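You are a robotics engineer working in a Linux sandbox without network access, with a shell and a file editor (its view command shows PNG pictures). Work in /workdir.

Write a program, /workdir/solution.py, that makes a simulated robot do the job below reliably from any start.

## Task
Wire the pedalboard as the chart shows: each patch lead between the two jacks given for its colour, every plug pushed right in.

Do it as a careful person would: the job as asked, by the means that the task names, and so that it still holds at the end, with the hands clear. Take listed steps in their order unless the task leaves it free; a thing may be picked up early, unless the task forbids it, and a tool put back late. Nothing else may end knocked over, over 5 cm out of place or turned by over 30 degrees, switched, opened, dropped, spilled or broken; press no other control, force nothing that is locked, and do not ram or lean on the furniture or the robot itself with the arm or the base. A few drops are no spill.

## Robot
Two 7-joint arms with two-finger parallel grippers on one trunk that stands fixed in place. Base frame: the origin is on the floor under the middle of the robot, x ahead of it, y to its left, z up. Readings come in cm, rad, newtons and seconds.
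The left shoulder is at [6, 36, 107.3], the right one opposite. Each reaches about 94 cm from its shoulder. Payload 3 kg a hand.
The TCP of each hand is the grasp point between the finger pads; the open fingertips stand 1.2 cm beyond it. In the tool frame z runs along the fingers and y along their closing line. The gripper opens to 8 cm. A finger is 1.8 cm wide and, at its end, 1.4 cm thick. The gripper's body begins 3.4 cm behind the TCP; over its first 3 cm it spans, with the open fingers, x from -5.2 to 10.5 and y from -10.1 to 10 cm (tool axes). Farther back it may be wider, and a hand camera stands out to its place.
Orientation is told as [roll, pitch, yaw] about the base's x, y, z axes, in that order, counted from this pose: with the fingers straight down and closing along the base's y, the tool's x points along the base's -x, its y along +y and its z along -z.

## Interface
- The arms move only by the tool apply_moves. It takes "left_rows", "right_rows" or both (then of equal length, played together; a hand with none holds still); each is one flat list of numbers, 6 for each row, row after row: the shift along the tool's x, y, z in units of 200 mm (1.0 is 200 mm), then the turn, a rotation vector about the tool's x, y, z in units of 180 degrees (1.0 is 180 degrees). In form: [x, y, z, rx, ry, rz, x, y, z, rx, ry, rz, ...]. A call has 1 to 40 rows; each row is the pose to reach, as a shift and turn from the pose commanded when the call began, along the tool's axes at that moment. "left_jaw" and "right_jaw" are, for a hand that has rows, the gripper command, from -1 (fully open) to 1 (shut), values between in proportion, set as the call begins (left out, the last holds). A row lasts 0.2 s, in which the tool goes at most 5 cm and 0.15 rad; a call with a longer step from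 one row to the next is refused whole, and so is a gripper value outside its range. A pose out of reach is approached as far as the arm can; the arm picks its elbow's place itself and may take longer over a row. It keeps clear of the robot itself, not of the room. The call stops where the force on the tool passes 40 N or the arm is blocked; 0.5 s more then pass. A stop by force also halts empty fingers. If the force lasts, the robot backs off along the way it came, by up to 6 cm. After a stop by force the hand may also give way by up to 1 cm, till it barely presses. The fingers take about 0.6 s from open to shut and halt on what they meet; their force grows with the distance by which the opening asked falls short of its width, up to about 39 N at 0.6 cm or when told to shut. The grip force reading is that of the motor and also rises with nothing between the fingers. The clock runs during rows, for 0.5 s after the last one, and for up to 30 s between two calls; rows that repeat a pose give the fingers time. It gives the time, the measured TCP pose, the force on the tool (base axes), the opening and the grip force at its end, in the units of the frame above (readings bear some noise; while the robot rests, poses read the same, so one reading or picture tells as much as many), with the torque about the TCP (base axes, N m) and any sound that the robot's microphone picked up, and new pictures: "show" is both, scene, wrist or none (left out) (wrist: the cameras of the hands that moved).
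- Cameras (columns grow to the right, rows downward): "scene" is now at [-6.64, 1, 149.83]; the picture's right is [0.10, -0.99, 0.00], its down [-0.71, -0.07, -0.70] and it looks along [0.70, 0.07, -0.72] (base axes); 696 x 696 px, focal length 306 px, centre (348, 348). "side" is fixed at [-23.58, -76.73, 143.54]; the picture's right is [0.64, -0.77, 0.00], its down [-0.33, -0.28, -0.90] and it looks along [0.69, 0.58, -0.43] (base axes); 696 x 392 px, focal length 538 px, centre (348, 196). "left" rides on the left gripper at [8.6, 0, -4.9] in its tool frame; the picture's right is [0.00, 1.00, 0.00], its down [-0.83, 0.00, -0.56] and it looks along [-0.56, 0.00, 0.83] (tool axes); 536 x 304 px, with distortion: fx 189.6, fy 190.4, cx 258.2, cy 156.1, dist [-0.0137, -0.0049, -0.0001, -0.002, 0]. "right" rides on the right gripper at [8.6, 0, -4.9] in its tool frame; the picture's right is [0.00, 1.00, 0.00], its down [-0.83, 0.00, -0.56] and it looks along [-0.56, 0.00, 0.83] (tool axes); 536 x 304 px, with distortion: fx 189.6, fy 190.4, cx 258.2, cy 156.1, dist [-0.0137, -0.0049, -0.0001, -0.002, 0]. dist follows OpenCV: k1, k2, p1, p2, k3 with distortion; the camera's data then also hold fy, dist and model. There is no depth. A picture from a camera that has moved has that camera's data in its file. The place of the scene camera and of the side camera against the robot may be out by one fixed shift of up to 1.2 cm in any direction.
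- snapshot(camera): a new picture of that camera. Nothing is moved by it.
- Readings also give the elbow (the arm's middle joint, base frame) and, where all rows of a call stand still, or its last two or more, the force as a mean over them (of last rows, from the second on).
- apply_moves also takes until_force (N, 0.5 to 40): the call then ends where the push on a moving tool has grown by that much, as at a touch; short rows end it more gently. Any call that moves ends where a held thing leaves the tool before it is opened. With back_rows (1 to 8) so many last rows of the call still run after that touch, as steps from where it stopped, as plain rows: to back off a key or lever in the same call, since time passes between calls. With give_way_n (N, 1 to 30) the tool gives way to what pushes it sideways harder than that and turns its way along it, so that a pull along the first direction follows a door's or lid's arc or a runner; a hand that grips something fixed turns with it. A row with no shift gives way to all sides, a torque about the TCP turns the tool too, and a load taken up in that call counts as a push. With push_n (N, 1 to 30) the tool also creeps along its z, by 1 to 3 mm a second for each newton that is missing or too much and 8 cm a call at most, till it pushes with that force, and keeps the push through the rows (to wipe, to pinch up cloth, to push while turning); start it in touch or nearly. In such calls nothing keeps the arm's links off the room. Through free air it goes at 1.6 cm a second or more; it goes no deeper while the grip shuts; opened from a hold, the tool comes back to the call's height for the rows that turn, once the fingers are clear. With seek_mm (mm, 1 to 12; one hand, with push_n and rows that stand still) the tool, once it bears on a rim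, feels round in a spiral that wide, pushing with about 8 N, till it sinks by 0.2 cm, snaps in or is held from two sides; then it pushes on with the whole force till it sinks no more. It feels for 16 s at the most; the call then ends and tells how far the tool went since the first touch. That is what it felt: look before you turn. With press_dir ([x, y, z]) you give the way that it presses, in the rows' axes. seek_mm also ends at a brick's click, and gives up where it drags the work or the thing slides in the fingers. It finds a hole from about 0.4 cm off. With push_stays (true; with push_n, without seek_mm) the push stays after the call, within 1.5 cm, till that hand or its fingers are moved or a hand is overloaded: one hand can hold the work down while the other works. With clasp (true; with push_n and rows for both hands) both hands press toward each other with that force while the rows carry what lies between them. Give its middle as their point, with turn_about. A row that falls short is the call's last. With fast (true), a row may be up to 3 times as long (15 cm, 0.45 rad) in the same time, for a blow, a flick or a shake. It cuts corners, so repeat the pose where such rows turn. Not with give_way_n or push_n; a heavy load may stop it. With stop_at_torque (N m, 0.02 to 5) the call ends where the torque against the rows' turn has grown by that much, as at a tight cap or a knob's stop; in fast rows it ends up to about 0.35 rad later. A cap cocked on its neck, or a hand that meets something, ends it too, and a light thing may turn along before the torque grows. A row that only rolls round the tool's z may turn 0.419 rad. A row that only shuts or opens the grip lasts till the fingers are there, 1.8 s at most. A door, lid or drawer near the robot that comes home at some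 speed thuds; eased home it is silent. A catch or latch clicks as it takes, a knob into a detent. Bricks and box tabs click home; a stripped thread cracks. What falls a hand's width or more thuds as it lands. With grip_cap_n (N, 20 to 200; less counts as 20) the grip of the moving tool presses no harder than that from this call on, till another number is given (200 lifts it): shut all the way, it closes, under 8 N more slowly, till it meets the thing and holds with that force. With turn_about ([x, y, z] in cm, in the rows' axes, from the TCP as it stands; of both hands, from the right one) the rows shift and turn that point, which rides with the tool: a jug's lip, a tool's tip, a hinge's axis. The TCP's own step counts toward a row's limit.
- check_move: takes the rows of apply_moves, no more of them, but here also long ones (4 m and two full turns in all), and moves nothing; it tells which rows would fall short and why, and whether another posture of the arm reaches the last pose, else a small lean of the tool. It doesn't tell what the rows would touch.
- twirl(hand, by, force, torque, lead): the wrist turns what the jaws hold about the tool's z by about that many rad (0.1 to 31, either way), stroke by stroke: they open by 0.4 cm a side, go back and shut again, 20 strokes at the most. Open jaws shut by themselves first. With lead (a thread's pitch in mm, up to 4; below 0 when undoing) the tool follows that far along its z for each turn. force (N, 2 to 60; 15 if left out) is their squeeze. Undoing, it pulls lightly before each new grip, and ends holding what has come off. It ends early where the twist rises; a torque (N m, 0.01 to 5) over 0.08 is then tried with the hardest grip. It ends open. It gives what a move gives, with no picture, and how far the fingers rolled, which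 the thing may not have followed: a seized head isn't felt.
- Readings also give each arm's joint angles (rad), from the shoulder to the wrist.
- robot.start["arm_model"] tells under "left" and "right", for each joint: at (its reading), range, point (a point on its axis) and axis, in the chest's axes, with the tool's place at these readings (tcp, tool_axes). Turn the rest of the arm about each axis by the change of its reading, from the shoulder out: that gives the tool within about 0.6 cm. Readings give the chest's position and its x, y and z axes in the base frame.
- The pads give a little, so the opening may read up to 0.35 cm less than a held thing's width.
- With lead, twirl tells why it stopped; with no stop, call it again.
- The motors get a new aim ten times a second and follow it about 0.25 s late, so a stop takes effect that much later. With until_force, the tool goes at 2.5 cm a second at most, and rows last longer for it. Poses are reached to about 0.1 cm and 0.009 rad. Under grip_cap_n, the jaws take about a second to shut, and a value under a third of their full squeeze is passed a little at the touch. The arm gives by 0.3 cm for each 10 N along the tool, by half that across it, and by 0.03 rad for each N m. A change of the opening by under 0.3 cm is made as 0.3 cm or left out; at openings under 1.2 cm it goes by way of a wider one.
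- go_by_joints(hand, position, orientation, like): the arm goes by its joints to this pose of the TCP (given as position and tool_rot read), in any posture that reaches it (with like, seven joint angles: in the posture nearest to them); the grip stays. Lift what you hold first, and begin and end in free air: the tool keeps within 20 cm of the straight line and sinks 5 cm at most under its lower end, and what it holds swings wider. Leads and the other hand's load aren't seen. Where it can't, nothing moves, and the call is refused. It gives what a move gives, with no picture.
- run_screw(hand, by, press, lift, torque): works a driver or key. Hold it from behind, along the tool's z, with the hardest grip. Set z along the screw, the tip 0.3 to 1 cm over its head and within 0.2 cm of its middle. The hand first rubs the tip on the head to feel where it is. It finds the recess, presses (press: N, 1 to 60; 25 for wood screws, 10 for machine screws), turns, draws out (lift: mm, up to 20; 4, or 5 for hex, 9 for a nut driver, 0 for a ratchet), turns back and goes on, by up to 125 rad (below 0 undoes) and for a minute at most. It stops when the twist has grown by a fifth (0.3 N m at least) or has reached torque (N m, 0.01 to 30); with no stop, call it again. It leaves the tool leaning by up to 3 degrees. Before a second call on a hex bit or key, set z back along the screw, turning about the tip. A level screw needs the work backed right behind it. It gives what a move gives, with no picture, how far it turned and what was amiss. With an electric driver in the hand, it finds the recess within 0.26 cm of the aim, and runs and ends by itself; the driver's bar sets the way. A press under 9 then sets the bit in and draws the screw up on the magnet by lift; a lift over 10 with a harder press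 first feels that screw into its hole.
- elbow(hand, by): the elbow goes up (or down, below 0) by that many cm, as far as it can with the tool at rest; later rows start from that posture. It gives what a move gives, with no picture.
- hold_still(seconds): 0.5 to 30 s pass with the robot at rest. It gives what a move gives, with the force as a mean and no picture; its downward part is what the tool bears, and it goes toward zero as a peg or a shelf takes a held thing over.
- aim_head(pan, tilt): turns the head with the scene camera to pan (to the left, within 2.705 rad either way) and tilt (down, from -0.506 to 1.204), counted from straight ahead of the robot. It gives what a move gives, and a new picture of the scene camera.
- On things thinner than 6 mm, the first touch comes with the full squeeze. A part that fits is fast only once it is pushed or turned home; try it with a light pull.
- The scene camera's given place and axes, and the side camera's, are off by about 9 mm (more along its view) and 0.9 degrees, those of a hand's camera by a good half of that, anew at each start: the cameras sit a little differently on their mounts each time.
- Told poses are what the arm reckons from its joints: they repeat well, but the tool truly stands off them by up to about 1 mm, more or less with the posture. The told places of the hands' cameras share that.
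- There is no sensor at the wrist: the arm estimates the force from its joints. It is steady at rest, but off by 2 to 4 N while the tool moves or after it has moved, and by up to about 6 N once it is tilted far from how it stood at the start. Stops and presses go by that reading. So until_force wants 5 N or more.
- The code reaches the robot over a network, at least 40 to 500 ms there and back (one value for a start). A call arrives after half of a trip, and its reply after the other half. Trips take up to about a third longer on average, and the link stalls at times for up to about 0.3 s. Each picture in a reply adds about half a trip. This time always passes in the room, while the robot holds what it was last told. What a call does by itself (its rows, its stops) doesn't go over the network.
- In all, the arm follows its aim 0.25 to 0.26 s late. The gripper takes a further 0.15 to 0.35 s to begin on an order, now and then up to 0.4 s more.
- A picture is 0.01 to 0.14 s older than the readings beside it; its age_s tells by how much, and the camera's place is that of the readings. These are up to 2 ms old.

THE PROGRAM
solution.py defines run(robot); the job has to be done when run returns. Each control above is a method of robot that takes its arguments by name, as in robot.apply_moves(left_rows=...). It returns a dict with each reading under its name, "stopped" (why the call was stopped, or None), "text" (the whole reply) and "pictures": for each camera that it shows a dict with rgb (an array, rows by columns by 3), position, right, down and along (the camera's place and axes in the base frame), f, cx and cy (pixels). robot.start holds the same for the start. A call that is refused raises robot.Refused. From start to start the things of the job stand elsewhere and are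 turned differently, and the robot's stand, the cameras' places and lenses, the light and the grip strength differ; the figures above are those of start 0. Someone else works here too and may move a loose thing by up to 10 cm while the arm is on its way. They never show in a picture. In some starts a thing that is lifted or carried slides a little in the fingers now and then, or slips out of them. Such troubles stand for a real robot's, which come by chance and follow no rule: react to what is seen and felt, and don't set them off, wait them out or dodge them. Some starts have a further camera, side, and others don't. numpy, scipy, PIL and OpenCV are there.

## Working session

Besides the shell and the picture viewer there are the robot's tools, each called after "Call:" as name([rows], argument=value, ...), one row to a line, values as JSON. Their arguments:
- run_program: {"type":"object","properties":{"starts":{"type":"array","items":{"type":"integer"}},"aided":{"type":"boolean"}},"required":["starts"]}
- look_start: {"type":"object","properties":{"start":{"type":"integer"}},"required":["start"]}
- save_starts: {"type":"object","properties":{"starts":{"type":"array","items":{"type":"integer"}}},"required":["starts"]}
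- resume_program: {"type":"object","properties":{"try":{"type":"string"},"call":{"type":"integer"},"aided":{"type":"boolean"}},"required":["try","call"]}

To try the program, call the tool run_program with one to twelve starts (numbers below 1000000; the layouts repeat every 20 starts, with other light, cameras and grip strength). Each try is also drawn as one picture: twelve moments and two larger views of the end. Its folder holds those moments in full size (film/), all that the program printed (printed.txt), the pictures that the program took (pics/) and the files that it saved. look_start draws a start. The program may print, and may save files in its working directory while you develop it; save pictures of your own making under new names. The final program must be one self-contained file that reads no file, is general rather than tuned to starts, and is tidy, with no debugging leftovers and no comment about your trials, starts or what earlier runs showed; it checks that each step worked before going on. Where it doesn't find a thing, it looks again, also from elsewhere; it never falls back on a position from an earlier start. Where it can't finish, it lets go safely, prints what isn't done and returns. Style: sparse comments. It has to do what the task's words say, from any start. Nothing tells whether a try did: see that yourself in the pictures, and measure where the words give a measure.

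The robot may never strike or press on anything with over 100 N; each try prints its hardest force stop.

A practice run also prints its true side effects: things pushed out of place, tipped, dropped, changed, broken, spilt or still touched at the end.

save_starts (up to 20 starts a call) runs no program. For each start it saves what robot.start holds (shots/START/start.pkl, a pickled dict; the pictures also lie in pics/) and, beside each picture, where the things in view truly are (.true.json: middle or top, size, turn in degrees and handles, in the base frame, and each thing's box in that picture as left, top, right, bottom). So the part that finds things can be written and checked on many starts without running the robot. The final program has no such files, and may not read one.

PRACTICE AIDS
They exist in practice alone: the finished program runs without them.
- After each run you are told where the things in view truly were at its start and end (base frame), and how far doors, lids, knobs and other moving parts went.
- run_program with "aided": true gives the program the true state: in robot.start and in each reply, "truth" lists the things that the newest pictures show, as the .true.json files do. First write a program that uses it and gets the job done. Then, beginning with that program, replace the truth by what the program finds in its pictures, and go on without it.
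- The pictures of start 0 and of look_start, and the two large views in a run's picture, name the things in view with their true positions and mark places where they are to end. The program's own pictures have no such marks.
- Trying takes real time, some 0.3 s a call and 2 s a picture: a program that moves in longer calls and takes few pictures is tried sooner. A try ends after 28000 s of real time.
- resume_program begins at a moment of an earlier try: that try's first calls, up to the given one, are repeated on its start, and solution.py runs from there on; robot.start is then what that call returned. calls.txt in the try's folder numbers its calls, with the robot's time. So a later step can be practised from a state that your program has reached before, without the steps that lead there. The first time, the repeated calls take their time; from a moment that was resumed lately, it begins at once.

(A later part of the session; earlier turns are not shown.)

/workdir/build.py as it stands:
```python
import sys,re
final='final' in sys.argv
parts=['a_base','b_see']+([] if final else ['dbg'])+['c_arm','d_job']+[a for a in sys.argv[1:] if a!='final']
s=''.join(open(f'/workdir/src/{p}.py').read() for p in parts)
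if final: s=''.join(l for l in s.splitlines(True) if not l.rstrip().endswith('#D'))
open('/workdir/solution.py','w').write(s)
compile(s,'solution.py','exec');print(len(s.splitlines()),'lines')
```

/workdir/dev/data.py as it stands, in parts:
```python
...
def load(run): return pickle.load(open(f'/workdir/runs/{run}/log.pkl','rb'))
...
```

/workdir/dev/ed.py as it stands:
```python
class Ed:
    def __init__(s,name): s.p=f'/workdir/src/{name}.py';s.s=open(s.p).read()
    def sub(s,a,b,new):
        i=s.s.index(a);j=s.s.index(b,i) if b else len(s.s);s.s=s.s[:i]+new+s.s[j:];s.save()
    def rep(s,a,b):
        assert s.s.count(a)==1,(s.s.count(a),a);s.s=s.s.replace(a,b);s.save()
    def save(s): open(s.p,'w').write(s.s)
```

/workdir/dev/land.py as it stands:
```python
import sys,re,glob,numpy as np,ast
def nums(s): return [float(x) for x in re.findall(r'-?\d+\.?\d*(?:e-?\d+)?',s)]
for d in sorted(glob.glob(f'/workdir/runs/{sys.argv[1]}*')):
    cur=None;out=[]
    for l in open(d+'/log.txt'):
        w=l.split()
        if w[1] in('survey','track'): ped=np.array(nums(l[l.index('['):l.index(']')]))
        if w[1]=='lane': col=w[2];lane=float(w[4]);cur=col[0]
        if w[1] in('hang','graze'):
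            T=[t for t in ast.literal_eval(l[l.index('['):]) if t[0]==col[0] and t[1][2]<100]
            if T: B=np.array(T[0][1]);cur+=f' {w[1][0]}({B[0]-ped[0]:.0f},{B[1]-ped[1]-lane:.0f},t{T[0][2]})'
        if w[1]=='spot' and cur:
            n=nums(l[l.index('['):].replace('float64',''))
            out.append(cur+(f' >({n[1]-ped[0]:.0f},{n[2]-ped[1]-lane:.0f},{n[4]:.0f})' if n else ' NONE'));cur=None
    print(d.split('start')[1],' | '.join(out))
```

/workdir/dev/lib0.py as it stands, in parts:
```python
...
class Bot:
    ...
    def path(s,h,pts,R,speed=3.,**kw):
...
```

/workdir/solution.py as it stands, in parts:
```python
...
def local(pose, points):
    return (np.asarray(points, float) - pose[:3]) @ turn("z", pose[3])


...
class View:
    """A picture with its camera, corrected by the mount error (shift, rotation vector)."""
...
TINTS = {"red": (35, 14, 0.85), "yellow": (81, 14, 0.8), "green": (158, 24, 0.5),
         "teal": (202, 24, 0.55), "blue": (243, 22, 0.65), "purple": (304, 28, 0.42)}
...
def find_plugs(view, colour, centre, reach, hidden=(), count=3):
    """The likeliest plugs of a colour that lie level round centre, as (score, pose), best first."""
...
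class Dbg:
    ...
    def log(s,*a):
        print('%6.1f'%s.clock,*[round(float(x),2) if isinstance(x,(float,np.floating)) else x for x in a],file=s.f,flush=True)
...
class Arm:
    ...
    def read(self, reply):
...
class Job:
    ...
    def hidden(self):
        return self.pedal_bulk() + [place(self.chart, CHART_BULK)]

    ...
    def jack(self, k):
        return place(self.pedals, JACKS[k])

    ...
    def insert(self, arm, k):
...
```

View /workdir/v/ym.png

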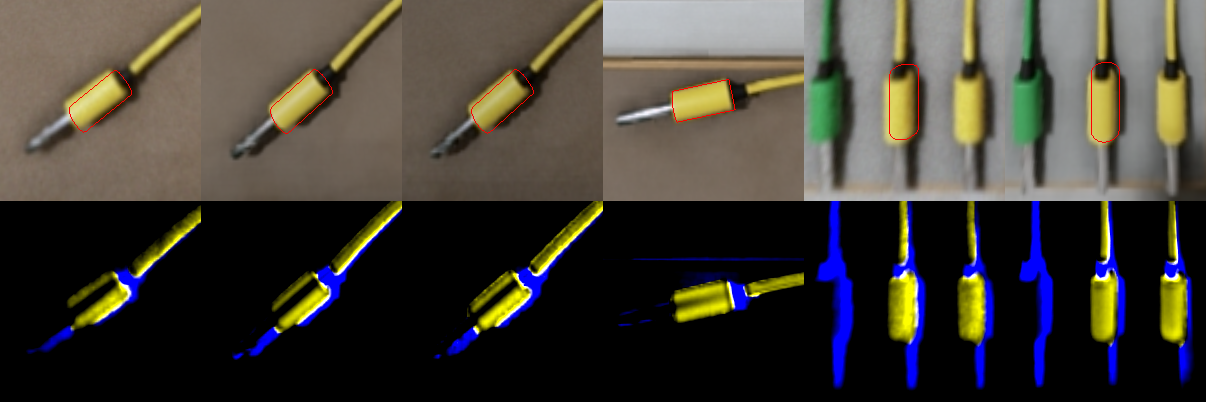

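```bash
cd /workdir; PYTHONPATH=dev python3 - <<'EOF'
from ed import Ed
e=Ed('a_base');e.rep('PEDALS = ("white", "yellow", "black"','PEDALS = ("white", "amber", "black"')
e=Ed('b_see')
e.rep('''TINTS = {"red": (35, 14, 0.85), "yellow": (81, 14, 0.8), "green": (158, 24, 0.5),
''','''TINTS = {"red": (35, 14, 0.85), "amber": (81, 14, 0.8), "yellow": (85, 13, 0.58), "green": (158, 24, 0.5),
''')
e.rep('floor = 0.55 if colour == "yellow" else 0.35  # wood is a pale yellow','floor = 0.55 if colour == "amber" else 0.35  # wood is a pale amber')
EOF
python3 build.py
cat > dev/fp2.py <<'EOF'
import sys,re,glob,pickle,numpy as np,os
os.chdir('/tmp');sys.path.insert(0,'/workdir')
import solution as S
from scipy.spatial.transform import Rotation
def nums(s): return [float(x) for x in re.findall(r'-?\d+\.?\d*(?:e-?\d+)?',s)]
c=sys.argv[2];tp=[];fp=[];err=[];hues=[]
if len(sys.argv)>3: S.TINTS[c]=eval(sys.argv[3])
for d in sorted(sum([glob.glob(f'/workdir/runs/{a}*') for a in sys.argv[1].split(',')],[])):
    if not os.path.exists(d+'/log.pkl'): continue
    l=[l for l in open(d+'/log.txt') if l.split()[1]=='survey']
    if not l: continue
    n=nums(l[0]);ped=np.array(n[1:5]);chart=np.array(n[5:9])
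    job=S.Job.__new__(S.Job);job.pedals=job.bench=ped;job.chart=chart;job.plugged={}
    for i,(tag,side,m,g,r) in enumerate(pickle.load(open(d+'/log.pkl','rb'))):
        if not (tag.startswith('table_view<h') or tag.startswith('pick')) or 'truth' not in r: continue
        pos=np.array(r[side+'_position']);ax=Rotation.from_euler('xyz',r[side+'_tool_rot']).as_matrix()@S.FINGERS_DOWN
        o=r[side+'_grip_width']/2+1.4
        v=S.View(r['pictures'][side],m,g,pos+np.array([(0.9,-o,1.2),(0.9,o,1.2)])@ax.T)
        T=[t for t in r['truth'] if 'jack plug' in t['name']]
        job.plugged={k:'x' for k in range(10) if any(np.linalg.norm(np.array(t['centre'])-job.jack(k))<1.2 for t in T)}
        c0=np.r_[pos[:2]+(0.5,0),job.level]
        mine=[np.array(t['centre']) for t in T if t['name'].startswith(c) and t['centre'][2]<77.5]
        if not any(np.linalg.norm(p-c0)<5 for p in mine): continue
        f=[(s,p) for s,p in S.find_plugs(v,c,c0,(14,24),job.hidden()) if -15<S.local(ped,p[:3])[0]<10]
        for s,p in f:
            e=min([S.local(p,q) -(1.15,0,0) for q in mine],key=np.linalg.norm)
            ok=np.linalg.norm(e)<1.0
            if ok and np.linalg.norm(p[:3]-c0)>5: continue
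            (tp if ok else fp).append((round(s,2),d[-7:],i,np.round(p-np.r_[ped[:3],0]).tolist()))
            if ok and tag.startswith('pick'): err.append(e[:2])
print(c,S.TINTS.get(c),'tp',len(tp),[t[0] for t in sorted(tp)[:14]],sorted(tp)[:2]);print('fp',len(fp),sorted(fp)[::-1][:5]);print('err',np.mean(err,0).round(2),np.std(err,0).round(2),np.abs(err).max(0).round(2))
EOF
(python3 dev/fp2.py 028,023 yellow '(81,14,0.9)' & python3 dev/fp2.py 028,023 yellow; wait)
```

```text
1306 lines
yellow (81, 14, 0.9) tp 113 [0.36, 0.37, 0.38, 0.4, 0.4, 0.4, 0.4, 0.41, 0.41, 0.43, 0.43, 0.44, 0.44, 0.45] [(0.36, 'start17', 22, [-9.0, 7.0, -4.0, -36.0]), (0.37, '_start2', 25, [-6.0, 1.0, -4.0, -54.0])]
fp 23 [(0.41, '_start2', 19, [-6.0, -9.0, -4.0, 177.0]), (0.41, '_start2', 18, [-6.0, -9.0, -4.0, 177.0]), (0.31, '_start4', 21, [-4.0, 15.0, -4.0, 3.0]), (0.31, '_start3', 21, [-4.0, 15.0, -4.0, 18.0]), (0.3, 'start18', 20, [-4.0, 20.0, -4.0, 18.0])]
err [-0.14 -0.06] [0.1  0.11] [0.55 0.31]
yellow (85, 13, 0.58) tp 115 [0.5, 0.52, 0.53, 0.53, 0.53, 0.54, 0.54, 0.59, 0.6, 0.6, 0.62, 0.62, 0.62, 0.62] [(0.5, '_start2', 19, [-9.0, -10.0, -4.0, -36.0]), (0.52, '_start2', 17, [-7.0, -9.0, -4.0, -9.0])]
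fp 22 [(0.36, 'start16', 23, [-3.0, 14.0, -4.0, 12.0]), (0.35, 'start18', 19, [-4.0, 19.0, -4.0, 12.0]), (0.35, '_start2', 26, [-12.0, 10.0, -4.0, -45.0]), (0.35, '_start2', 25, [-4.0, 14.0, -4.0, 15.0]), (0.35, '_start0', 19, [-4.0, 14.0, -4.0, 0.0])]
err [-0.16 -0.03] [0.1  0.09] [0.56 0.19]
```

```bash
cd /workdir; (python3 dev/fp2.py 028,023 blue > /tmp/a1 & python3 dev/fp2.py 028,023 white >/tmp/a2; wait); (python3 dev/fp2.py 028,023 green >/tmp/a3 & python3 dev/fp2.py 028,023 red > /tmp/a4; wait); cat /tmp/a[1-4]
```

```text
blue (243, 22, 0.65) tp 121 [0.56, 0.57, 0.57, 0.58, 0.59, 0.61, 0.62, 0.62, 0.63, 0.63, 0.63, 0.65, 0.66, 0.66] [(0.56, '_start2', 88, [-10.0, -33.0, -4.0, 93.0]), (0.57, '_start0', 65, [6.0, -62.0, -4.0, 0.0])]
fp 14 [(0.55, '_start2', 87, [-10.0, -33.0, -4.0, 90.0]), (0.34, 'start16', 74, [-11.0, -50.0, -4.0, 141.0]), (0.33, 'start16', 80, [-11.0, -50.0, -4.0, 141.0]), (0.33, 'start16', 78, [-11.0, -50.0, -4.0, 138.0]), (0.27, 'start16', 82, [-14.0, -16.0, -4.0, -162.0])]
err [-0.17 -0.01] [0.12 0.1 ] [0.87 0.28]
white None tp 130 [0.5, 0.55, 0.56, 0.56, 0.58, 0.58, 0.62, 0.62, 0.62, 0.62, 0.63, 0.63, 0.64, 0.64] [(0.5, '_start2', 59, [-8.0, -13.0, -4.0, -60.0]), (0.55, '_start3', 40, [-11.0, -16.0, -4.0, -45.0])]
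fp 104 [(0.49, '_start4', 45, [-14.0, -18.0, -4.0, 9.0]), (0.48, 'start16', 53, [-1.0, -50.0, -4.0, 93.0]), (0.48, '_start8', 44, [-2.0, -56.0, -4.0, 81.0]), (0.47, 'start17', 50, [-15.0, -5.0, -4.0, 87.0]), (0.47, 'start17', 49, [-15.0, -36.0, -4.0, -30.0])]
err [-0.22  0.03] [0.12 0.13] [0.53 0.57]
green (158, 24, 0.5) tp 156 [0.53, 0.55, 0.56, 0.57, 0.57, 0.57, 0.58, 0.62, 0.63, 0.64, 0.64, 0.64, 0.64, 0.64] [(0.53, 'start18', 50, [-12.0, -19.0, -4.0, -81.0]), (0.55, 'start16', 80, [-6.0, -34.0, -4.0, 84.0])]
fp 13 [(0.3, 'start11', 48, [-4.0, -5.0, -4.0, -9.0]), (0.27, 'start19', 55, [-3.0, -17.0, -4.0, -153.0]), (0.27, '_start2', 71, [-4.0, -18.0, -4.0, 15.0]), (0.26, 'start16', 69, [-3.0, -18.0, -4.0, -153.0]), (0.26, 'start11', 49, [-4.0, -4.0, -4.0, 45.0])]
err [-0.14 -0.01] [0.13 0.09] [0.65 0.22]
red (35, 14, 0.85) tp 108 [0.35, 0.54, 0.57, 0.57, 0.58, 0.58, 0.6, 0.6, 0.6, 0.6, 0.6, 0.62, 0.63, 0.64] [(0.35, 'start10', 38, [-9.0, -7.0, -4.0, -30.0]), (0.54, 'start10', 37, [-10.0, -7.0, -4.0, -33.0])]
fp 18 [(0.44, 'start10', 35, [-12.0, -1.0, -4.0, 147.0]), (0.43, 'start10', 37, [-13.0, -2.0, -4.0, 141.0]), (0.43, 'start10', 36, [-13.0, -1.0, -4.0, 144.0]), (0.42, 'start10', 38, [-14.0, -2.0, -4.0, 135.0]), (0.3, 'start17', 38, [-4.0, 5.0, -4.0, -6.0])]
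err [-0.14 -0.03] [0.08 0.07] [0.38 0.26]
```

```bash
cd /workdir; grep -n yellow src/[a-d]_*.py; cat > dev/lint.py <<'EOF'
import ast,sys,builtins,symtable,re
src=open('/workdir/solution.py').read();tree=ast.parse(src);top=symtable.symtable(src,'s','exec')
defined={s.get_name() for s in top.get_symbols() if s.is_assigned() or s.is_imported() or s.is_namespace()}|set(dir(builtins))
def walk(t):
    for s in t.get_symbols():
        if s.is_global() and s.is_referenced() and s.get_name() not in defined: print('undefined',s.get_name(),'in',t.get_name())
    for c in t.get_children(): walk(c)
walk(top)
for f in ast.walk(tree):
    if isinstance(f,ast.FunctionDef):
        st={n.id for n in ast.walk(f) if isinstance(n,ast.Name) and isinstance(n.ctx,ast.Store)}|{a.arg for a in f.args.args}
        ld={n.id for n in ast.walk(f) if isinstance(n,ast.Name) and isinstance(n.ctx,ast.Load)}
        u=st-ld-{'_','self'}
        if u: print('unused',u,'in',f.name)
words=re.findall(r'\w+',src)
for n in ast.walk(tree):
    if isinstance(n,(ast.FunctionDef,ast.ClassDef)) and words.count(n.name)<2 and n.name not in('run','__init__'): print('never called',n.name)
for n in defined-set(dir(builtins)):
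    if words.count(n)<2 and n!='run': print('unused global',n)
stored={n.attr for n in ast.walk(tree) if isinstance(n,ast.Attribute) and isinstance(n.ctx,ast.Store)}|{n.name for n in ast.walk(tree) if isinstance(n,ast.FunctionDef)}
for n in ast.walk(tree):
    if isinstance(n,ast.Attribute) and isinstance(n.value,ast.Name) and n.value.id in('self','arm','job','view') and n.attr not in stored: print('attr?',n.attr,n.lineno)
for i,l in enumerate(src.splitlines(),1):
    if len(l)>120 and '#D' not in l and 'final' in sys.argv: print('long',i,len(l))
EOF
python3 build.py final; python3 dev/lint.py final; python3 build.py; python3 dev/lint.py
```

```text
src/b_see.py:4:TINTS = {"red": (35, 14, 0.85), "amber": (81, 14, 0.8), "yellow": (85, 13, 0.58), "green": (158, 24, 0.5),
src/b_see.py:6:LEADS = ("red", "yellow", "green", "blue", "white")
1233 lines
unused {'skew'} in pick
1306 lines
```

Call:
run_program(starts=[36,31,38,30,37,24,26,20,28,39,29,21], aided=true)

```text
start 36: the program ran to its end; ended at 1007 s after 483 calls; force stops 0; side effects: none; picture: runs/029_start36/film.png
truly, at the start (base frame, cm): red patch lead middle [71.7, -22.5, 76.2]; red jack plug middle [83.7, -20.8, 76.6], turned -90.0 degrees; red jack plug middle [83.7, -24.3, 76.6], turned -90.0 degrees; yellow patch lead middle [71.7, -8.2, 76.2]; yellow jack plug middle [83.7, -6.4, 76.6], turned -90.0 degrees; yellow jack plug middle [83.7, -9.9, 76.6], turned -90.0 degrees; blue patch lead middle [71.7, -37.0, 76.2]; blue jack plug middle [83.7, -35.2, 76.6], turned -90.0 degrees; blue jack plug middle [83.7, -38.7, 76.6], turned -90.0 degrees; green patch lead middle [71.7, -15.3, 76.2]; green jack plug middle [83.7, -13.6, 76.6], turned -90.0 degrees; green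 jack plug middle [83.7, -17.1, 76.6], turned -90.0 degrees; white patch lead middle [71.7, -29.7, 76.2]; white jack plug middle [83.7, -28.0, 76.6], turned -90.0 degrees; white jack plug middle [83.7, -31.5, 76.6], turned -90.0 degrees; lead board middle [75.3, -22.5, 75.4], turned -90.0 degrees
truly, at the end (base frame, cm): red patch lead middle [67.6, 34.2, 79.0]; red jack plug middle [77.2, 24.9, 80.3], turned -91.0 degrees; red jack plug middle [77.2, 43.8, 80.3], turned -90.0 degrees; yellow patch lead middle [66.9, 40.3, 78.1]; yellow jack plug middle [77.3, 40.3, 80.3], turned -90.0 degrees; yellow jack plug middle [77.3, 34.4, 80.3], turned -90.0 degrees; blue patch lead middle [69.3, 18.3, 79.2]; blue jack plug middle [77.1, 30.8, 80.3], turned 94.0 degrees; blue jack plug middle [77.2, 5.9, 80.3], turned -90.0 degrees; green patch lead middle [66.7, 9.0, 78.3]; green jack plug middle [77.1, 15.3, 80.3], turned -90.0 degrees; green jack plug middle [77.2, 2.3, 80.3], turned -91.0 degrees; white patch lead middle [65.7, 16.6, 77.4]; white jack plug middle [77.2, 21.3, 80.3], turned -90.0 degrees; white jack plug middle [77.1, 11.8, 80.3], turned -90.0 degrees
the loose white plug cannot be taken; starting that lead anew
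All five leads are plugged in.

start 31: the program ran to its end; ended at 50 s after 35 calls; force stops 0; side effects: none; picture: runs/029_start31/film.png
truly, at the start (base frame, cm): red patch lead middle [51.7, -12.5, 76.2]; red jack plug middle [63.7, -10.8, 76.6], turned -90.0 degrees; red jack plug middle [63.7, -14.2, 76.6], turned -90.0 degrees; yellow patch lead middle [51.7, 1.9, 76.2]; yellow jack plug middle [63.7, 3.6, 76.6], turned -90.0 degrees; yellow jack plug middle [63.7, 0.2, 76.6], turned -90.0 degrees; blue patch lead middle [51.7, -26.9, 76.2]; blue jack plug middle [63.7, -25.2, 76.6], turned -90.0 degrees; blue jack plug middle [63.7, -28.6, 76.6], turned -90.0 degrees; green patch lead middle [51.7, -5.3, 76.2]; green jack plug middle [63.7, -3.6, 76.6], turned -90.0 degrees; green jack plug middle [63.7, -7.0, 76.6], turned -90.0 degrees; white patch lead middle [51.7, -19.7, 76.2]; white jack plug middle [63.7, -18.0, 76.6], turned -90.0 degrees; white jack plug middle [63.7, -21.4, 76.6], turned -90.0 degrees; wiring chart middle [77.9, -12.5, 89.3], turned -90.0 degrees
truly, at the end (base frame, cm): red patch lead middle [51.7, -12.5, 76.2]; red jack plug middle [63.7, -10.8, 76.6], turned -90.0 degrees; red jack plug middle [63.7, -14.2, 76.6], turned -90.0 degrees; yellow patch lead middle [51.7, 1.9, 76.2]; yellow jack plug middle [63.7, 3.6, 76.6], turned -90.0 degrees; yellow jack plug middle [63.7, 0.2, 76.6], turned -90.0 degrees; blue patch lead middle [51.7, -26.9, 76.2]; blue jack plug middle [63.7, -25.2, 76.6], turned -90.0 degrees; blue jack plug middle [63.7, -28.6, 76.6], turned -90.0 degrees; green patch lead middle [51.7, -5.3, 76.2]; green jack plug middle [63.7, -3.6, 76.6], turned -90.0 degrees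; green jack plug middle [63.7, -7.0, 76.6], turned -90.0 degrees; white patch lead middle [51.7, -19.7, 76.2]; white jack plug middle [63.7, -18.0, 76.6], turned -90.0 degrees; white jack plug middle [63.7, -21.4, 76.6], turned -90.0 degrees; pedalboard middle [62.2, 34.8, 80.1], turned -89.0 degrees
a move of the left hand was refused (it found no way there; nothing moved)
the left hand does not reach [38. 36. 95.]
the left hand does not reach [39. 31. 94.]
Not done: the red, yellow, green, blue, white lead(s).

start 38: the program ran to its end; ended at 880 s after 423 calls; force stops 0; side effects: none; picture: runs/029_start38/film.png
truly, at the start (base frame, cm): red patch lead middle [51.7, -17.5, 76.2]; red jack plug middle [63.7, -15.8, 76.6], turned -90.0 degrees; red jack plug middle [63.7, -19.3, 76.6], turned -90.0 degrees; yellow patch lead middle [51.7, -3.1, 76.2]; yellow jack plug middle [63.7, -1.4, 76.6], turned -90.0 degrees; yellow jack plug middle [63.7, -4.9, 76.6], turned -90.0 degrees; blue patch lead middle [51.7, -32.0, 76.2]; blue jack plug middle [63.7, -30.2, 76.6], turned -90.0 degrees; blue jack plug middle [63.7, -33.7, 76.6], turned -90.0 degrees; green patch lead middle [51.7, -10.3, 76.2]; green jack plug middle [63.7, -8.6, 76.6], turned -90.0 degrees; green jack plug middle [63.7, -12.1, 76.6], turned -90.0 degrees; white patch lead middle [51.7, -24.7, 76.2]; white jack plug middle [63.7, -23.0, 76.6], turned -90.0 degrees; white jack plug middle [63.7, -26.5, 76.6], turned -90.0 degrees; pedalboard middle [62.5, 29.6, 80.1], turned -90.0 degrees
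truly, at the end (base frame, cm): red patch lead middle [48.2, 41.0, 78.5]; red jack plug middle [57.4, 31.5, 80.3], turned -90.0 degrees; red jack plug middle [57.4, 50.4, 80.3], turned -89.0 degrees; yellow patch lead middle [46.3, 44.2, 77.5]; yellow jack plug middle [57.3, 40.9, 80.3], turned -90.0 degrees; yellow jack plug middle [57.4, 46.8, 80.3], turned -90.0 degrees; blue patch lead middle [49.2, 24.8, 79.3]; blue jack plug middle [57.3, 37.3, 80.3], turned -96.0 degrees; blue jack plug middle [57.3, 12.4, 80.3], turned -90.0 degrees; green patch lead middle [46.9, 15.2, 78.2]; green jack plug middle [57.4, 8.8, 80.3], turned -91.0 degrees; green jack plug middle [57.4, 21.9, 80.3], turned -90.0 degrees; white patch lead middle [45.8, 23.2, 77.5]; white jack plug middle [57.3, 27.8, 80.3], turned -90.0 degrees; white jack plug middle [57.4, 18.3, 80.3], turned -90.0 degrees; pedalboard middle [63.5, 29.6, 80.1], turned -90.0 degrees
the green plug did not go into its jack
All five leads are plugged in.

start 30: the program ran to its end; ended at 1244 s after 507 calls; force stops 0; side effects: none; picture: runs/029_start30/film.png
truly, at the start (base frame, cm): red patch lead middle [61.7, -27.5, 76.2]; red jack plug middle [73.7, -25.8, 76.6], turned -90.0 degrees; red jack plug middle [73.7, -29.2, 76.6], turned -90.0 degrees; yellow patch lead middle [61.7, -13.1, 76.2]; yellow jack plug middle [73.7, -11.4, 76.6], turned -90.0 degrees; yellow jack plug middle [73.7, -14.8, 76.6], turned -90.0 degrees; blue patch lead middle [61.7, -41.9, 76.2]; blue jack plug middle [73.7, -40.2, 76.6], turned -90.0 degrees; blue jack plug middle [73.7, -43.6, 76.6], turned -90.0 degrees; green patch lead middle [61.7, -20.3, 76.2]; green jack plug middle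 [73.7, -18.6, 76.6], turned -90.0 degrees; green jack plug middle [73.7, -22.0, 76.6], turned -90.0 degrees; white patch lead middle [61.7, -34.7, 76.2]; white jack plug middle [73.7, -33.0, 76.6], turned -90.0 degrees; white jack plug middle [73.7, -36.4, 76.6], turned -90.0 degrees; pedalboard middle [72.8, 18.0, 80.1], turned -90.0 degrees
truly, at the end (base frame, cm): red patch lead middle [58.3, 29.5, 79.0]; red jack plug middle [67.7, 19.9, 80.3], turned -91.0 degrees; red jack plug middle [67.7, 38.9, 80.3], turned -90.0 degrees; yellow patch lead middle [56.7, 33.8, 78.2]; yellow jack plug middle [67.7, 35.3, 80.3], turned -91.0 degrees; yellow jack plug middle [67.7, 29.4, 80.3], turned -90.0 degrees; blue patch lead middle [58.8, 13.3, 80.0]; blue jack plug middle [67.7, 0.9, 80.3], turned -91.0 degrees; blue jack plug middle [67.6, 25.8, 80.3], turned -89.0 degrees; green patch lead middle [57.1, 4.0, 78.3]; green jack plug middle [67.6, 10.4, 80.3], turned -90.0 degrees; green jack plug middle [67.5, -2.7, 80.3], turned -91.0 degrees; white patch lead middle [56.7, 11.4, 78.0]; white jack plug middle [67.6, 6.8, 80.3], turned -91.0 degrees; white jack plug middle [67.6, 16.3, 80.3], turned -90.0 degrees; lead board middle [65.3, -27.5, 75.4], turned -90.0 degrees
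the loose yellow plug cannot be taken; starting that lead anew
the yellow plug did not go into its jack
All five leads are plugged in.

start 37: the program ran to its end; ended at 809 s after 402 calls; force stops 0; side effects: none; picture: runs/029_start37/film.png
truly, at the start (base frame, cm): red patch lead middle [62.2, -28.1, 76.2]; red jack plug middle [74.2, -26.1, 76.6], turned -89.0 degrees; red jack plug middle [74.3, -29.6, 76.6], turned -89.0 degrees; yellow patch lead middle [62.0, -13.7, 76.2]; yellow jack plug middle [74.0, -11.7, 76.6], turned -89.0 degrees; yellow jack plug middle [74.1, -15.2, 76.6], turned -89.0 degrees; blue patch lead middle [62.4, -42.5, 76.2]; blue jack plug middle [74.4, -40.5, 76.6], turned -89.0 degrees; blue jack plug middle [74.5, -44.0, 76.6], turned -89.0 degrees; green patch lead middle [62.1, -20.8, 76.2]; green jack plug middle [74.1, -18.9, 76.6], turned -89.0 degrees; green jack plug middle [74.2, -22.4, 76.6], turned -89.0 degrees; white patch lead middle [62.3, -35.2, 76.2]; white jack plug middle [74.3, -33.3, 76.6], turned -89.0 degrees; white jack plug middle [74.4, -36.8, 76.6], turned -89.0 degrees; lead board middle [65.8, -28.0, 75.4], turned -89.0 degrees
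truly, at the end (base frame, cm): red patch lead middle [57.7, 31.1, 78.7]; red jack plug middle [66.8, 21.5, 80.3], turned -91.0 degrees; red jack plug middle [67.0, 40.5, 80.3], turned -90.0 degrees; yellow patch lead middle [55.9, 34.7, 77.8]; yellow jack plug middle [67.1, 36.9, 80.3], turned -90.0 degrees; yellow jack plug middle [67.0, 31.0, 80.3], turned -91.0 degrees; blue patch lead middle [57.9, 15.1, 79.7]; blue jack plug middle [66.7, 2.5, 80.3], turned -91.0 degrees; blue jack plug middle [67.0, 27.4, 80.3], turned -91.0 degrees; green patch lead middle [56.1, 5.3, 78.2]; green jack plug middle [66.6, -1.1, 80.3], turned -92.0 degrees; green jack plug middle [66.8, 12.0, 80.3], turned -90.0 degrees; white patch lead middle [55.3, 13.4, 77.4]; white jack plug middle [66.8, 17.9, 80.3], turned -91.0 degrees; white jack plug middle [66.8, 8.4, 80.3], turned -91.0 degrees; lead board middle [65.8, -28.0, 75.4], turned -89.0 degrees
All five leads are plugged in.

start 24: the program ran to its end; ended at 773 s after 382 calls; force stops 0; side effects: none; picture: runs/029_start24/film.png
truly, at the start (base frame, cm): red patch lead middle [56.7, -27.5, 76.2]; red jack plug middle [68.7, -25.8, 76.6], turned -90.0 degrees; red jack plug middle [68.7, -29.3, 76.6], turned -90.0 degrees; yellow patch lead middle [56.7, -13.1, 76.2]; yellow jack plug middle [68.7, -11.4, 76.6], turned -90.0 degrees; yellow jack plug middle [68.7, -14.9, 76.6], turned -90.0 degrees; blue patch lead middle [56.7, -42.0, 76.2]; blue jack plug middle [68.7, -40.2, 76.6], turned -90.0 degrees; blue jack plug middle [68.7, -43.7, 76.6], turned -90.0 degrees; green patch lead middle [56.7, -20.3, 76.2]; green jack plug middle [68.7, -18.6, 76.6], turned -90.0 degrees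; green jack plug middle [68.7, -22.1, 76.6], turned -90.0 degrees; white patch lead middle [56.7, -34.7, 76.2]; white jack plug middle [68.7, -33.0, 76.6], turned -90.0 degrees; white jack plug middle [68.7, -36.5, 76.6], turned -90.0 degrees; lead board middle [60.3, -27.5, 75.4], turned -90.0 degrees
truly, at the end (base frame, cm): red patch lead middle [53.3, 29.6, 78.3]; red jack plug middle [62.4, 38.8, 80.3], turned -90.0 degrees; red jack plug middle [62.4, 19.8, 80.3], turned -90.0 degrees; yellow patch lead middle [51.3, 32.3, 77.5]; yellow jack plug middle [62.4, 29.3, 80.3], turned -90.0 degrees; yellow jack plug middle [62.2, 35.2, 80.3], turned -90.0 degrees; blue patch lead middle [53.5, 13.2, 80.0]; blue jack plug middle [62.3, 0.8, 80.3], turned -90.0 degrees; blue jack plug middle [62.4, 25.7, 80.3], turned -90.0 degrees; green patch lead middle [51.9, 3.9, 78.3]; green jack plug middle [62.4, 10.3, 80.3], turned -90.0 degrees; green jack plug middle [62.2, -2.8, 80.3], turned -90.0 degrees; white patch lead middle [51.4, 11.3, 78.0]; white jack plug middle [62.3, 6.7, 80.3], turned -91.0 degrees; white jack plug middle [62.3, 16.2, 80.3], turned -90.0 degrees; lead board middle [60.3, -27.5, 75.4], turned -90.0 degrees
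All five leads are plugged in.

start 26: the program ran to its end; ended at 837 s after 402 calls; force stops 0; side effects: none; picture: runs/029_start26/film.png
truly, at the start (base frame, cm): red patch lead middle [52.9, -17.4, 76.2]; red jack plug middle [64.9, -15.7, 76.6], turned -90.0 degrees; red jack plug middle [64.9, -19.2, 76.6], turned -90.0 degrees; yellow patch lead middle [52.9, -3.0, 76.2]; yellow jack plug middle [65.0, -1.3, 76.6], turned -90.0 degrees; yellow jack plug middle [65.0, -4.8, 76.6], turned -90.0 degrees; blue patch lead middle [52.9, -31.8, 76.2]; blue jack plug middle [64.9, -30.1, 76.6], turned -90.0 degrees; blue jack plug middle [64.9, -33.6, 76.6], turned -90.0 degrees; green patch lead middle [52.9, -10.2, 76.2]; green jack plug middle [65.0, -8.5, 76.6], turned -90.0 degrees; green jack plug middle [64.9, -12.0, 76.6], turned -90.0 degrees; white patch lead middle [52.9, -24.6, 76.2]; white jack plug middle [64.9, -22.9, 76.6], turned -90.0 degrees; white jack plug middle [64.9, -26.4, 76.6], turned -90.0 degrees; pedalboard middle [62.8, 28.0, 80.1], turned -90.0 degrees
truly, at the end (base frame, cm): red patch lead middle [48.2, 39.8, 78.3]; red jack plug middle [57.1, 48.8, 80.3], turned -90.0 degrees; red jack plug middle [57.3, 29.9, 80.3], turned -90.0 degrees; yellow patch lead middle [46.0, 43.6, 78.1]; yellow jack plug middle [57.2, 45.2, 80.3], turned -90.0 degrees; yellow jack plug middle [57.2, 39.4, 80.3], turned -90.0 degrees; blue patch lead middle [48.9, 23.2, 79.4]; blue jack plug middle [57.3, 35.7, 80.3], turned -91.0 degrees; blue jack plug middle [57.3, 10.9, 80.3], turned -90.0 degrees; green patch lead middle [46.8, 14.0, 78.3]; green jack plug middle [57.3, 20.3, 80.3], turned -89.0 degrees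; green jack plug middle [57.2, 7.3, 80.3], turned -90.0 degrees; white patch lead middle [46.6, 21.5, 77.7]; white jack plug middle [57.3, 16.8, 80.3], turned -90.0 degrees; white jack plug middle [57.3, 26.2, 80.3], turned -90.0 degrees; pedalboard middle [63.5, 28.1, 80.1], turned -90.0 degrees
the red plug slipped out
All five leads are plugged in.

start 20: the program ran to its end; ended at 854 s after 423 calls; force stops 0; side effects: none; picture: runs/029_start20/film.png
truly, at the start (base frame, cm): red patch lead middle [61.7, -17.5, 76.2]; red jack plug middle [73.7, -15.8, 76.6], turned -90.0 degrees; red jack plug middle [73.7, -19.2, 76.6], turned -90.0 degrees; yellow patch lead middle [61.7, -3.1, 76.2]; yellow jack plug middle [73.7, -1.4, 76.6], turned -90.0 degrees; yellow jack plug middle [73.7, -4.8, 76.6], turned -90.0 degrees; blue patch lead middle [61.7, -31.9, 76.2]; blue jack plug middle [73.7, -30.2, 76.6], turned -90.0 degrees; blue jack plug middle [73.7, -33.6, 76.6], turned -90.0 degrees; green patch lead middle [61.7, -10.3, 76.2]; green jack plug middle [73.7, -8.6, 76.6], turned -90.0 degrees; green jack plug middle [73.7, -12.0, 76.6], turned -90.0 degrees; white patch lead middle [61.7, -24.7, 76.2]; white jack plug middle [73.7, -23.0, 76.6], turned -90.0 degrees; white jack plug middle [73.7, -26.4, 76.6], turned -90.0 degrees; lead board middle [65.3, -17.5, 75.4], turned -90.0 degrees
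truly, at the end (base frame, cm): red patch lead middle [58.1, 39.4, 78.7]; red jack plug middle [67.3, 29.9, 80.3], turned -91.0 degrees; red jack plug middle [67.4, 48.8, 80.3], turned -90.0 degrees; yellow patch lead middle [56.0, 43.5, 78.0]; yellow jack plug middle [67.3, 45.2, 80.3], turned -90.0 degrees; yellow jack plug middle [67.2, 39.4, 80.3], turned -91.0 degrees; blue patch lead middle [59.2, 23.2, 79.7]; blue jack plug middle [67.3, 35.7, 80.3], turned -95.0 degrees; blue jack plug middle [67.2, 10.9, 80.3], turned -91.0 degrees; green patch lead middle [56.8, 14.0, 78.3]; green jack plug middle [67.2, 20.3, 80.3], turned -90.0 degrees; green jack plug middle [67.3, 7.3, 80.3], turned -91.0 degrees; white patch lead middle [56.4, 22.0, 78.1]; white jack plug middle [67.2, 26.2, 80.3], turned -90.0 degrees; white jack plug middle [67.2, 16.8, 80.3], turned -91.0 degrees
the red plug slipped out
All five leads are plugged in.

start 28: the program ran to its end; ended at 967 s after 462 calls; force stops 0; side effects: rig red lead a on the floor; rig red lead b on the floor; picture: runs/029_start28/film.png
truly, at the start (base frame, cm): red patch lead middle [61.7, -27.5, 76.2]; red jack plug middle [73.7, -25.8, 76.6], turned -90.0 degrees; red jack plug middle [73.7, -29.2, 76.6], turned -90.0 degrees; yellow patch lead middle [61.7, -13.1, 76.2]; yellow jack plug middle [73.7, -11.4, 76.6], turned -90.0 degrees; yellow jack plug middle [73.7, -14.8, 76.6], turned -90.0 degrees; blue patch lead middle [61.7, -41.9, 76.2]; blue jack plug middle [73.7, -40.2, 76.6], turned -90.0 degrees; blue jack plug middle [73.7, -43.6, 76.6], turned -90.0 degrees; green patch lead middle [61.7, -20.3, 76.2]; green jack plug middle [73.7, -18.6, 76.6], turned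 -90.0 degrees; green jack plug middle [73.7, -22.0, 76.6], turned -90.0 degrees; white patch lead middle [61.7, -34.7, 76.2]; white jack plug middle [73.7, -33.0, 76.6], turned -90.0 degrees; white jack plug middle [73.7, -36.4, 76.6], turned -90.0 degrees; pedalboard middle [72.8, 18.0, 80.1], turned -90.0 degrees
truly, at the end (base frame, cm): red patch lead middle [25.9, -16.4, 4.0]; red jack plug middle [14.8, -10.1, 4.7], turned 117.0 degrees; red jack plug middle [44.5, -20.3, 0.7], turned -97.0 degrees; yellow patch lead middle [55.9, 33.2, 77.9]; yellow jack plug middle [67.2, 35.3, 80.3], turned -90.0 degrees; yellow jack plug middle [67.2, 29.4, 80.3], turned -90.0 degrees; blue patch lead middle [58.4, 13.3, 79.6]; blue jack plug middle [67.1, 0.9, 80.3], turned -90.0 degrees; blue jack plug middle [67.2, 25.8, 80.3], turned -89.0 degrees; green patch lead middle [56.8, 4.0, 78.2]; green jack plug middle [67.2, 10.4, 80.3], turned -90.0 degrees; green jack plug middle [67.2, -2.7, 80.3], turned -90.0 degrees; white patch lead middle [56.5, 11.7, 77.6]; white jack plug middle [67.1, 6.8, 80.3], turned -90.0 degrees; white jack plug middle [67.2, 16.3, 80.3], turned -90.0 degrees; lead board middle [65.3, -27.5, 75.4], turned -90.0 degrees
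the red plug slipped out
Not done: the red lead(s).

start 39: the program ran to its end; ended at 1036 s after 481 calls; force stops 0; side effects: none; picture: runs/029_start39/film.png
truly, at the start (base frame, cm): red patch lead middle [56.7, -27.5, 76.2]; red jack plug middle [68.7, -25.8, 76.6], turned -90.0 degrees; red jack plug middle [68.7, -29.2, 76.6], turned -90.0 degrees; yellow patch lead middle [56.7, -13.1, 76.2]; yellow jack plug middle [68.7, -11.4, 76.6], turned -90.0 degrees; yellow jack plug middle [68.7, -14.8, 76.6], turned -90.0 degrees; blue patch lead middle [56.7, -41.9, 76.2]; blue jack plug middle [68.7, -40.2, 76.6], turned -90.0 degrees; blue jack plug middle [68.7, -43.6, 76.6], turned -90.0 degrees; green patch lead middle [56.7, -20.3, 76.2]; green jack plug middle [68.7, -18.6, 76.6], turned -90.0 degrees; green jack plug middle [68.7, -22.0, 76.6], turned -90.0 degrees; white patch lead middle [56.7, -34.7, 76.2]; white jack plug middle [68.7, -33.0, 76.6], turned -90.0 degrees; white jack plug middle [68.7, -36.4, 76.6], turned -90.0 degrees; pedalboard middle [67.8, 18.0, 80.1], turned -90.0 degrees
truly, at the end (base frame, cm): red patch lead middle [54.0, 29.8, 78.4]; red jack plug middle [63.3, 38.8, 80.3], turned -91.0 degrees; red jack plug middle [63.0, 19.8, 80.3], turned -91.0 degrees; yellow patch lead middle [52.3, 34.2, 78.2]; yellow jack plug middle [63.2, 35.2, 80.3], turned -91.0 degrees; yellow jack plug middle [63.2, 29.3, 80.3], turned -91.0 degrees; blue patch lead middle [54.1, 13.3, 79.8]; blue jack plug middle [62.8, 0.8, 80.3], turned -91.0 degrees; blue jack plug middle [63.2, 25.6, 80.3], turned -90.0 degrees; green patch lead middle [52.5, 4.0, 78.2]; green jack plug middle [62.9, 10.3, 80.3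], turned -90.0 degrees; green jack plug middle [62.9, -2.8, 80.3], turned -91.0 degrees; white patch lead middle [52.3, 11.6, 77.8]; white jack plug middle [63.0, 6.7, 80.3], turned -91.0 degrees; white jack plug middle [63.1, 16.2, 80.3], turned -90.0 degrees; lead board middle [60.3, -27.5, 75.4], turned -90.0 degrees
the loose yellow plug cannot be taken; starting that lead anew
All five leads are plugged in.

start 29: the program ran to its end; ended at 998 s after 434 calls; force stops 0; side effects: none; picture: runs/029_start29/film.png
truly, at the start (base frame, cm): red patch lead middle [71.7, -7.5, 76.2]; red jack plug middle [83.7, -5.8, 76.6], turned -90.0 degrees; red jack plug middle [83.7, -9.3, 76.6], turned -90.0 degrees; yellow patch lead middle [71.7, 6.8, 76.2]; yellow jack plug middle [83.8, 8.6, 76.6], turned -90.0 degrees; yellow jack plug middle [83.8, 5.1, 76.6], turned -90.0 degrees; blue patch lead middle [71.7, -22.0, 76.2]; blue jack plug middle [83.7, -20.2, 76.6], turned -90.0 degrees; blue jack plug middle [83.7, -23.7, 76.6], turned -90.0 degrees; green patch lead middle [71.7, -0.3, 76.2]; green jack plug middle [83.7, 1.4, 76.6], turned -90.0 degrees; green jack plug middle [83.7, -2.1, 76.6], turned -90.0 degrees; white patch lead middle [71.7, -14.7, 76.2]; white jack plug middle [83.7, -13.0, 76.6], turned -90.0 degrees; white jack plug middle [83.7, -16.5, 76.6], turned -90.0 degrees; pedalboard middle [82.8, 38.0, 80.1], turned -90.0 degrees
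truly, at the end (base frame, cm): red patch lead middle [67.5, 49.1, 79.0]; red jack plug middle [77.2, 39.8, 80.3], turned -91.0 degrees; red jack plug middle [77.1, 58.8, 80.3], turned -90.0 degrees; yellow patch lead middle [65.9, 53.7, 78.2]; yellow jack plug middle [77.2, 55.2, 80.3], turned -90.0 degrees; yellow jack plug middle [77.1, 49.3, 80.3], turned -90.0 degrees; blue patch lead middle [68.1, 33.2, 79.5]; blue jack plug middle [77.2, 20.8, 80.3], turned -91.0 degrees; blue jack plug middle [77.2, 45.7, 80.3], turned -90.0 degrees; green patch lead middle [66.9, 23.8, 78.0]; green jack plug middle [77.2, 17.2, 80.3], turned -90.0 degrees; green jack plug middle [77.2, 30.3, 80.3], turned -90.0 degrees; white patch lead middle [65.7, 31.5, 77.3]; white jack plug middle [77.2, 36.2, 80.3], turned -90.0 degrees; white jack plug middle [77.2, 26.7, 80.3], turned -90.0 degrees
the white plug slipped out
All five leads are plugged in.

start 21: the program ran to its end; ended at 890 s after 407 calls; force stops 0; side effects: none; picture: runs/029_start21/film.png
truly, at the start (base frame, cm): red patch lead middle [61.7, -22.5, 76.2]; red jack plug middle [73.7, -20.8, 76.6], turned -90.0 degrees; red jack plug middle [73.7, -24.3, 76.6], turned -90.0 degrees; yellow patch lead middle [61.7, -8.1, 76.2]; yellow jack plug middle [73.7, -6.4, 76.6], turned -90.0 degrees; yellow jack plug middle [73.7, -9.9, 76.6], turned -90.0 degrees; blue patch lead middle [61.7, -37.0, 76.2]; blue jack plug middle [73.7, -35.2, 76.6], turned -90.0 degrees; blue jack plug middle [73.7, -38.7, 76.6], turned -90.0 degrees; green patch lead middle [61.7, -15.3, 76.2]; green jack plug middle [73.7, -13.6, 76.6], turned -90.0 degrees; green jack plug middle [73.7, -17.1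, 76.6], turned -90.0 degrees; white patch lead middle [61.7, -29.7, 76.2]; white jack plug middle [73.7, -28.0, 76.6], turned -90.0 degrees; white jack plug middle [73.7, -31.5, 76.6], turned -90.0 degrees; pedalboard middle [72.8, 23.0, 80.1], turned -90.0 degrees
truly, at the end (base frame, cm): red patch lead middle [58.1, 34.4, 78.7]; red jack plug middle [67.4, 25.0, 80.3], turned -91.0 degrees; red jack plug middle [67.4, 43.9, 80.3], turned -89.0 degrees; yellow patch lead middle [56.2, 38.3, 77.9]; yellow jack plug middle [67.3, 40.3, 80.3], turned -90.0 degrees; yellow jack plug middle [67.5, 34.5, 80.3], turned -90.0 degrees; blue patch lead middle [58.6, 18.4, 79.8]; blue jack plug middle [67.4, 6.0, 80.3], turned -91.0 degrees; blue jack plug middle [67.5, 30.9, 80.3], turned -90.0 degrees; green patch lead middle [57.0, 9.1, 78.3]; green jack plug middle [67.5, 15.4, 80.3], turned -90.0 degrees; green jack plug middle [67.5, 2.4, 80.3], turned -91.0 degrees; white patch lead middle [56.6, 17.0, 78.1]; white jack plug middle [67.5, 21.3, 80.3], turned -90.0 degrees; white jack plug middle [67.5, 11.9, 80.3], turned -90.0 degrees
All five leads are plugged in.
```

```bash
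cd /workdir; python3 dev/sumry.py 029 | grep -E "==|TROUBLE|NOSNAP|REGRIP|UNPLUG|H H|seat|ped" ; python3 dev/land.py 029
```

```text
== 029_start20
 237 rl4 (-1,-44,-3) s10 H TROUBLE INJECTED face
 TROUBLE the red plug slipped out
 412 wr7 (5,-55,0) s0 H h(1.3,-0.7,90) n4 F8 e0.2 seat7:0.28/0.91
== 029_start21
 147 yl1 (-9,-1,-69) s20 h(1.2,-0.9,90) n9 F13 e0.7 seat1:0.28/0.79
 824 bl3 (-9,-33,-51) s0 h(1.3,-0.7,90) n4 F10 e0.2 seat1:0.28/0.84
== 029_start24
== 029_start26
 183 rl4 (7,-44,0) s0 H TROUBLE INJECTED face
 TROUBLE the red plug slipped out
== 029_start28
 305 rl4 (1,-33,18) s0 H TROUBLE INJECTED hang
 TROUBLE the red plug slipped out
== 029_start29
 560 wl7 (-8,-13,-39) s10 TROUBLE INJECTED face
 TROUBLE the white plug slipped out
== 029_start30
 102 yl2 (0,-33,6) s0 H h(1.2,-1.0,90) n5 F9 e0.4 TROUBLE INJECTED unplug
 205 yl2 (-67,-18,0) UNPLUG REGRIP H h(1.6,-0.8,93) n6 F9 e0.3
 344 yl1 (-8,1,-66) s30 h(1.3,-0.7,104) TROUBLE the yellow plug did not go into its
 680 wr5 (5,-55,-3) s0 H h(1.2,-0.8,90) n3 F5 e0.1 seat5:0.28/0.86
== 029_start31
 TROUBLE a move of the left hand was refused
 TROUBLE the left hand does not reach [38. 36.
 TROUBLE the left hand does not reach [39. 31.
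== 029_start36
 465 wl5 (-5,-33,18) s0 H h(1.2,-1.2,90) n3 F9 e0.1 TROUBLE INJECTED unplug
 542 wl5 (-77,-23,0) UNPLUG REGRIP H h(1.4,-0.9,89) n6 F13 e-0.1
== 029_start37
== 029_start38
 603 gl9 (-8,-21,-57) s38 h(1.4,-0.6,96) TROUBLE the green plug did not go into its
== 029_start39
  57 yl2 (6,-33,3) s0 H h(1.3,-0.9,90) n8 F12 e0.4 TROUBLE INJECTED unplug
 151 yl2 (-62,-18,0) UNPLUG REGRIP H h(1.5,-1.0,96) n16 F18 e1.0 NOSNAP ped[0.4, -0.0, -0.5] REGRIP
 323 yl1 (-8,-1,-54) s30 h(1.3,-0.7,91) n11 F14 e1.0 NOSNAP ped[0.3, 0.1, -0.6] seat1:0.32/1.22 REGRIP
20 y h(-9,9,t16) g(-5,-0,t8) >(-9,0,-30) | r h(-7,0,t5) g(-5,-1,t5) >(-9,0,-6) | w h(-9,8,t15) g(-5,0,t10) >(-9,1,-27) | g h(-9,2,t6) g(-5,1,t8) >(-9,1,-30) | b h(-9,-6,t10) g(-5,-2,t9) >(-9,-1,-42)
21 y h(-9,9,t17) g(-5,-1,t9) >(-9,-1,-30) | r h(-8,-1,t5) g(-5,-1,t7) >(-9,0,-3) | w h(-11,-5,t9) g(-6,-2,t11) >(-9,-2,-39) | g h(-11,2,t4) g(-6,0,t8) >(-9,1,-33) | b h(-8,-3,t7) g(-6,-1,t5) >(-9,0,-15)
24 y h(-7,-5,t11) g(-4,-2,t11) >(-8,-1,-33) | r h(-10,6,t11) g(-4,-2,t11) >(-8,-1,-33) | w h(-11,3,t5) g(-5,0,t10) >(-9,0,-30) | g h(-8,4,t7) g(-5,-1,t10) >(-9,-0,-33) | b h(-10,-1,t2) g(-5,-1,t6) >(-9,0,-15)
26 y h(-10,-4,t7) g(-6,-1,t7) >(-9,-1,-33) | r h(-12,-1,t2) g(-6,-0,t3) >(-10,1,-3) | r h(-8,-1,t4) g(-5,1,t7) >(-9,1,-33) | w h(-8,-2,t5) g(-5,-1,t9) >(-9,-1,-33) | g h(-9,2,t5) g(-5,0,t7) >(-9,1,-33) | b h(-9,6,t11) g(-5,0,t7) >(-9,1,-33)
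28 y h(-11,4,t7) g(-6,-0,t5) >(-10,-0,-36) | r >(-19,-12,-75) | w h(-9,-3,t6) g(-5,-1,t10) >(-9,-1,-36) | g h(-11,3,t5) g(-6,1,t8) >(-9,1,-33) | b h(-9,-2,t4) g(-6,-0,t5) >(-9,0,-15)
29 y h(-11,3,t4) g(-4,-2,t11) >(-8,-1,-30) | r h(-6,-1,t8) g(-4,-1,t10) >(-7,0,-6) | w h(-12,-2,t3) g(-4,-1,t12) >(-8,-1,-9) | g h(-10,-0,t2) g(-5,-1,t10) >(-9,0,-12) | b h(-9,4,t9) g(-5,-2,t9) >(-8,-1,-18)
30 y h(-11,-3,t5) g(-4,-2,t12) >(-8,-1,-30) | y h(-9,-7,t12) g(-4,1,t11) >(-8,1,-27) | r h(-9,-1,t4) g(-5,-0,t6) >(-9,1,-6) | w h(-10,-1,t3) g(-4,-1,t14) >(-8,-1,-27) | g h(-9,1,t4) g(-5,0,t9) >(-9,1,-30) | b h(-8,-1,t6) g(-5,-1,t5) >(-9,0,-15)
31 
36 y h(-9,-6,t12) g(-3,-1,t17) >(-7,-1,-21) | r h(-9,4,t8) g(-3,-2,t14) >(-6,-1,-9) | w h(-20,-3,t18) g(-5,-1,t9) >(-9,0,-6) | w h(-9,-10,t17) g(-5,-1,t8) >(-9,0,-3) | g h(-9,2,t5) g(-5,0,t9) >(-9,1,-30) | b h(-11,-1,t3) g(-5,-2,t9) >(-8,-1,-36)
37 y h(-12,-3,t6) g(-7,-0,t1) >(-10,-0,-39) | r h(-8,-0,t4) g(-5,-1,t5) >(-9,0,-6) | w h(-8,-2,t6) g(-6,0,t8) >(-10,1,-3) | g h(-9,0,t4) g(-5,-2,t14) >(-9,-2,-33) | b h(-10,-1,t2) g(-6,-0,t5) >(-10,1,-18)
38 y h(-8,2,t5) g(-5,1,t7) >(-9,1,-27) | r h(-7,-0,t7) g(-5,-1,t6) >(-9,0,-6) | w h(-9,-1,t3) g(-5,-1,t9) >(-9,0,-9) | g h(-8,4,t8) g(-5,-1,t13) >(-8,-1,-30) | b h(-12,0,t1) g(-5,-1,t8) >(-9,-0,-36)
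39 y h(-9,-4,t8) g(-4,-2,t13) >(-8,-2,-30) | y h(-8,0,t3) g(-4,-1,t12) >(-7,-1,-27) | r h(-9,-6,t11) g(-4,-2,t12) >(-8,-1,-30) | w h(-10,0,t1) g(-6,-1,t10) >(-9,-1,-33) | g h(-10,3,t4) g(-6,1,t8) >(-10,1,-30) | b h(-10,-1,t3) g(-6,-1,t5) >(-10,0,-15)
```

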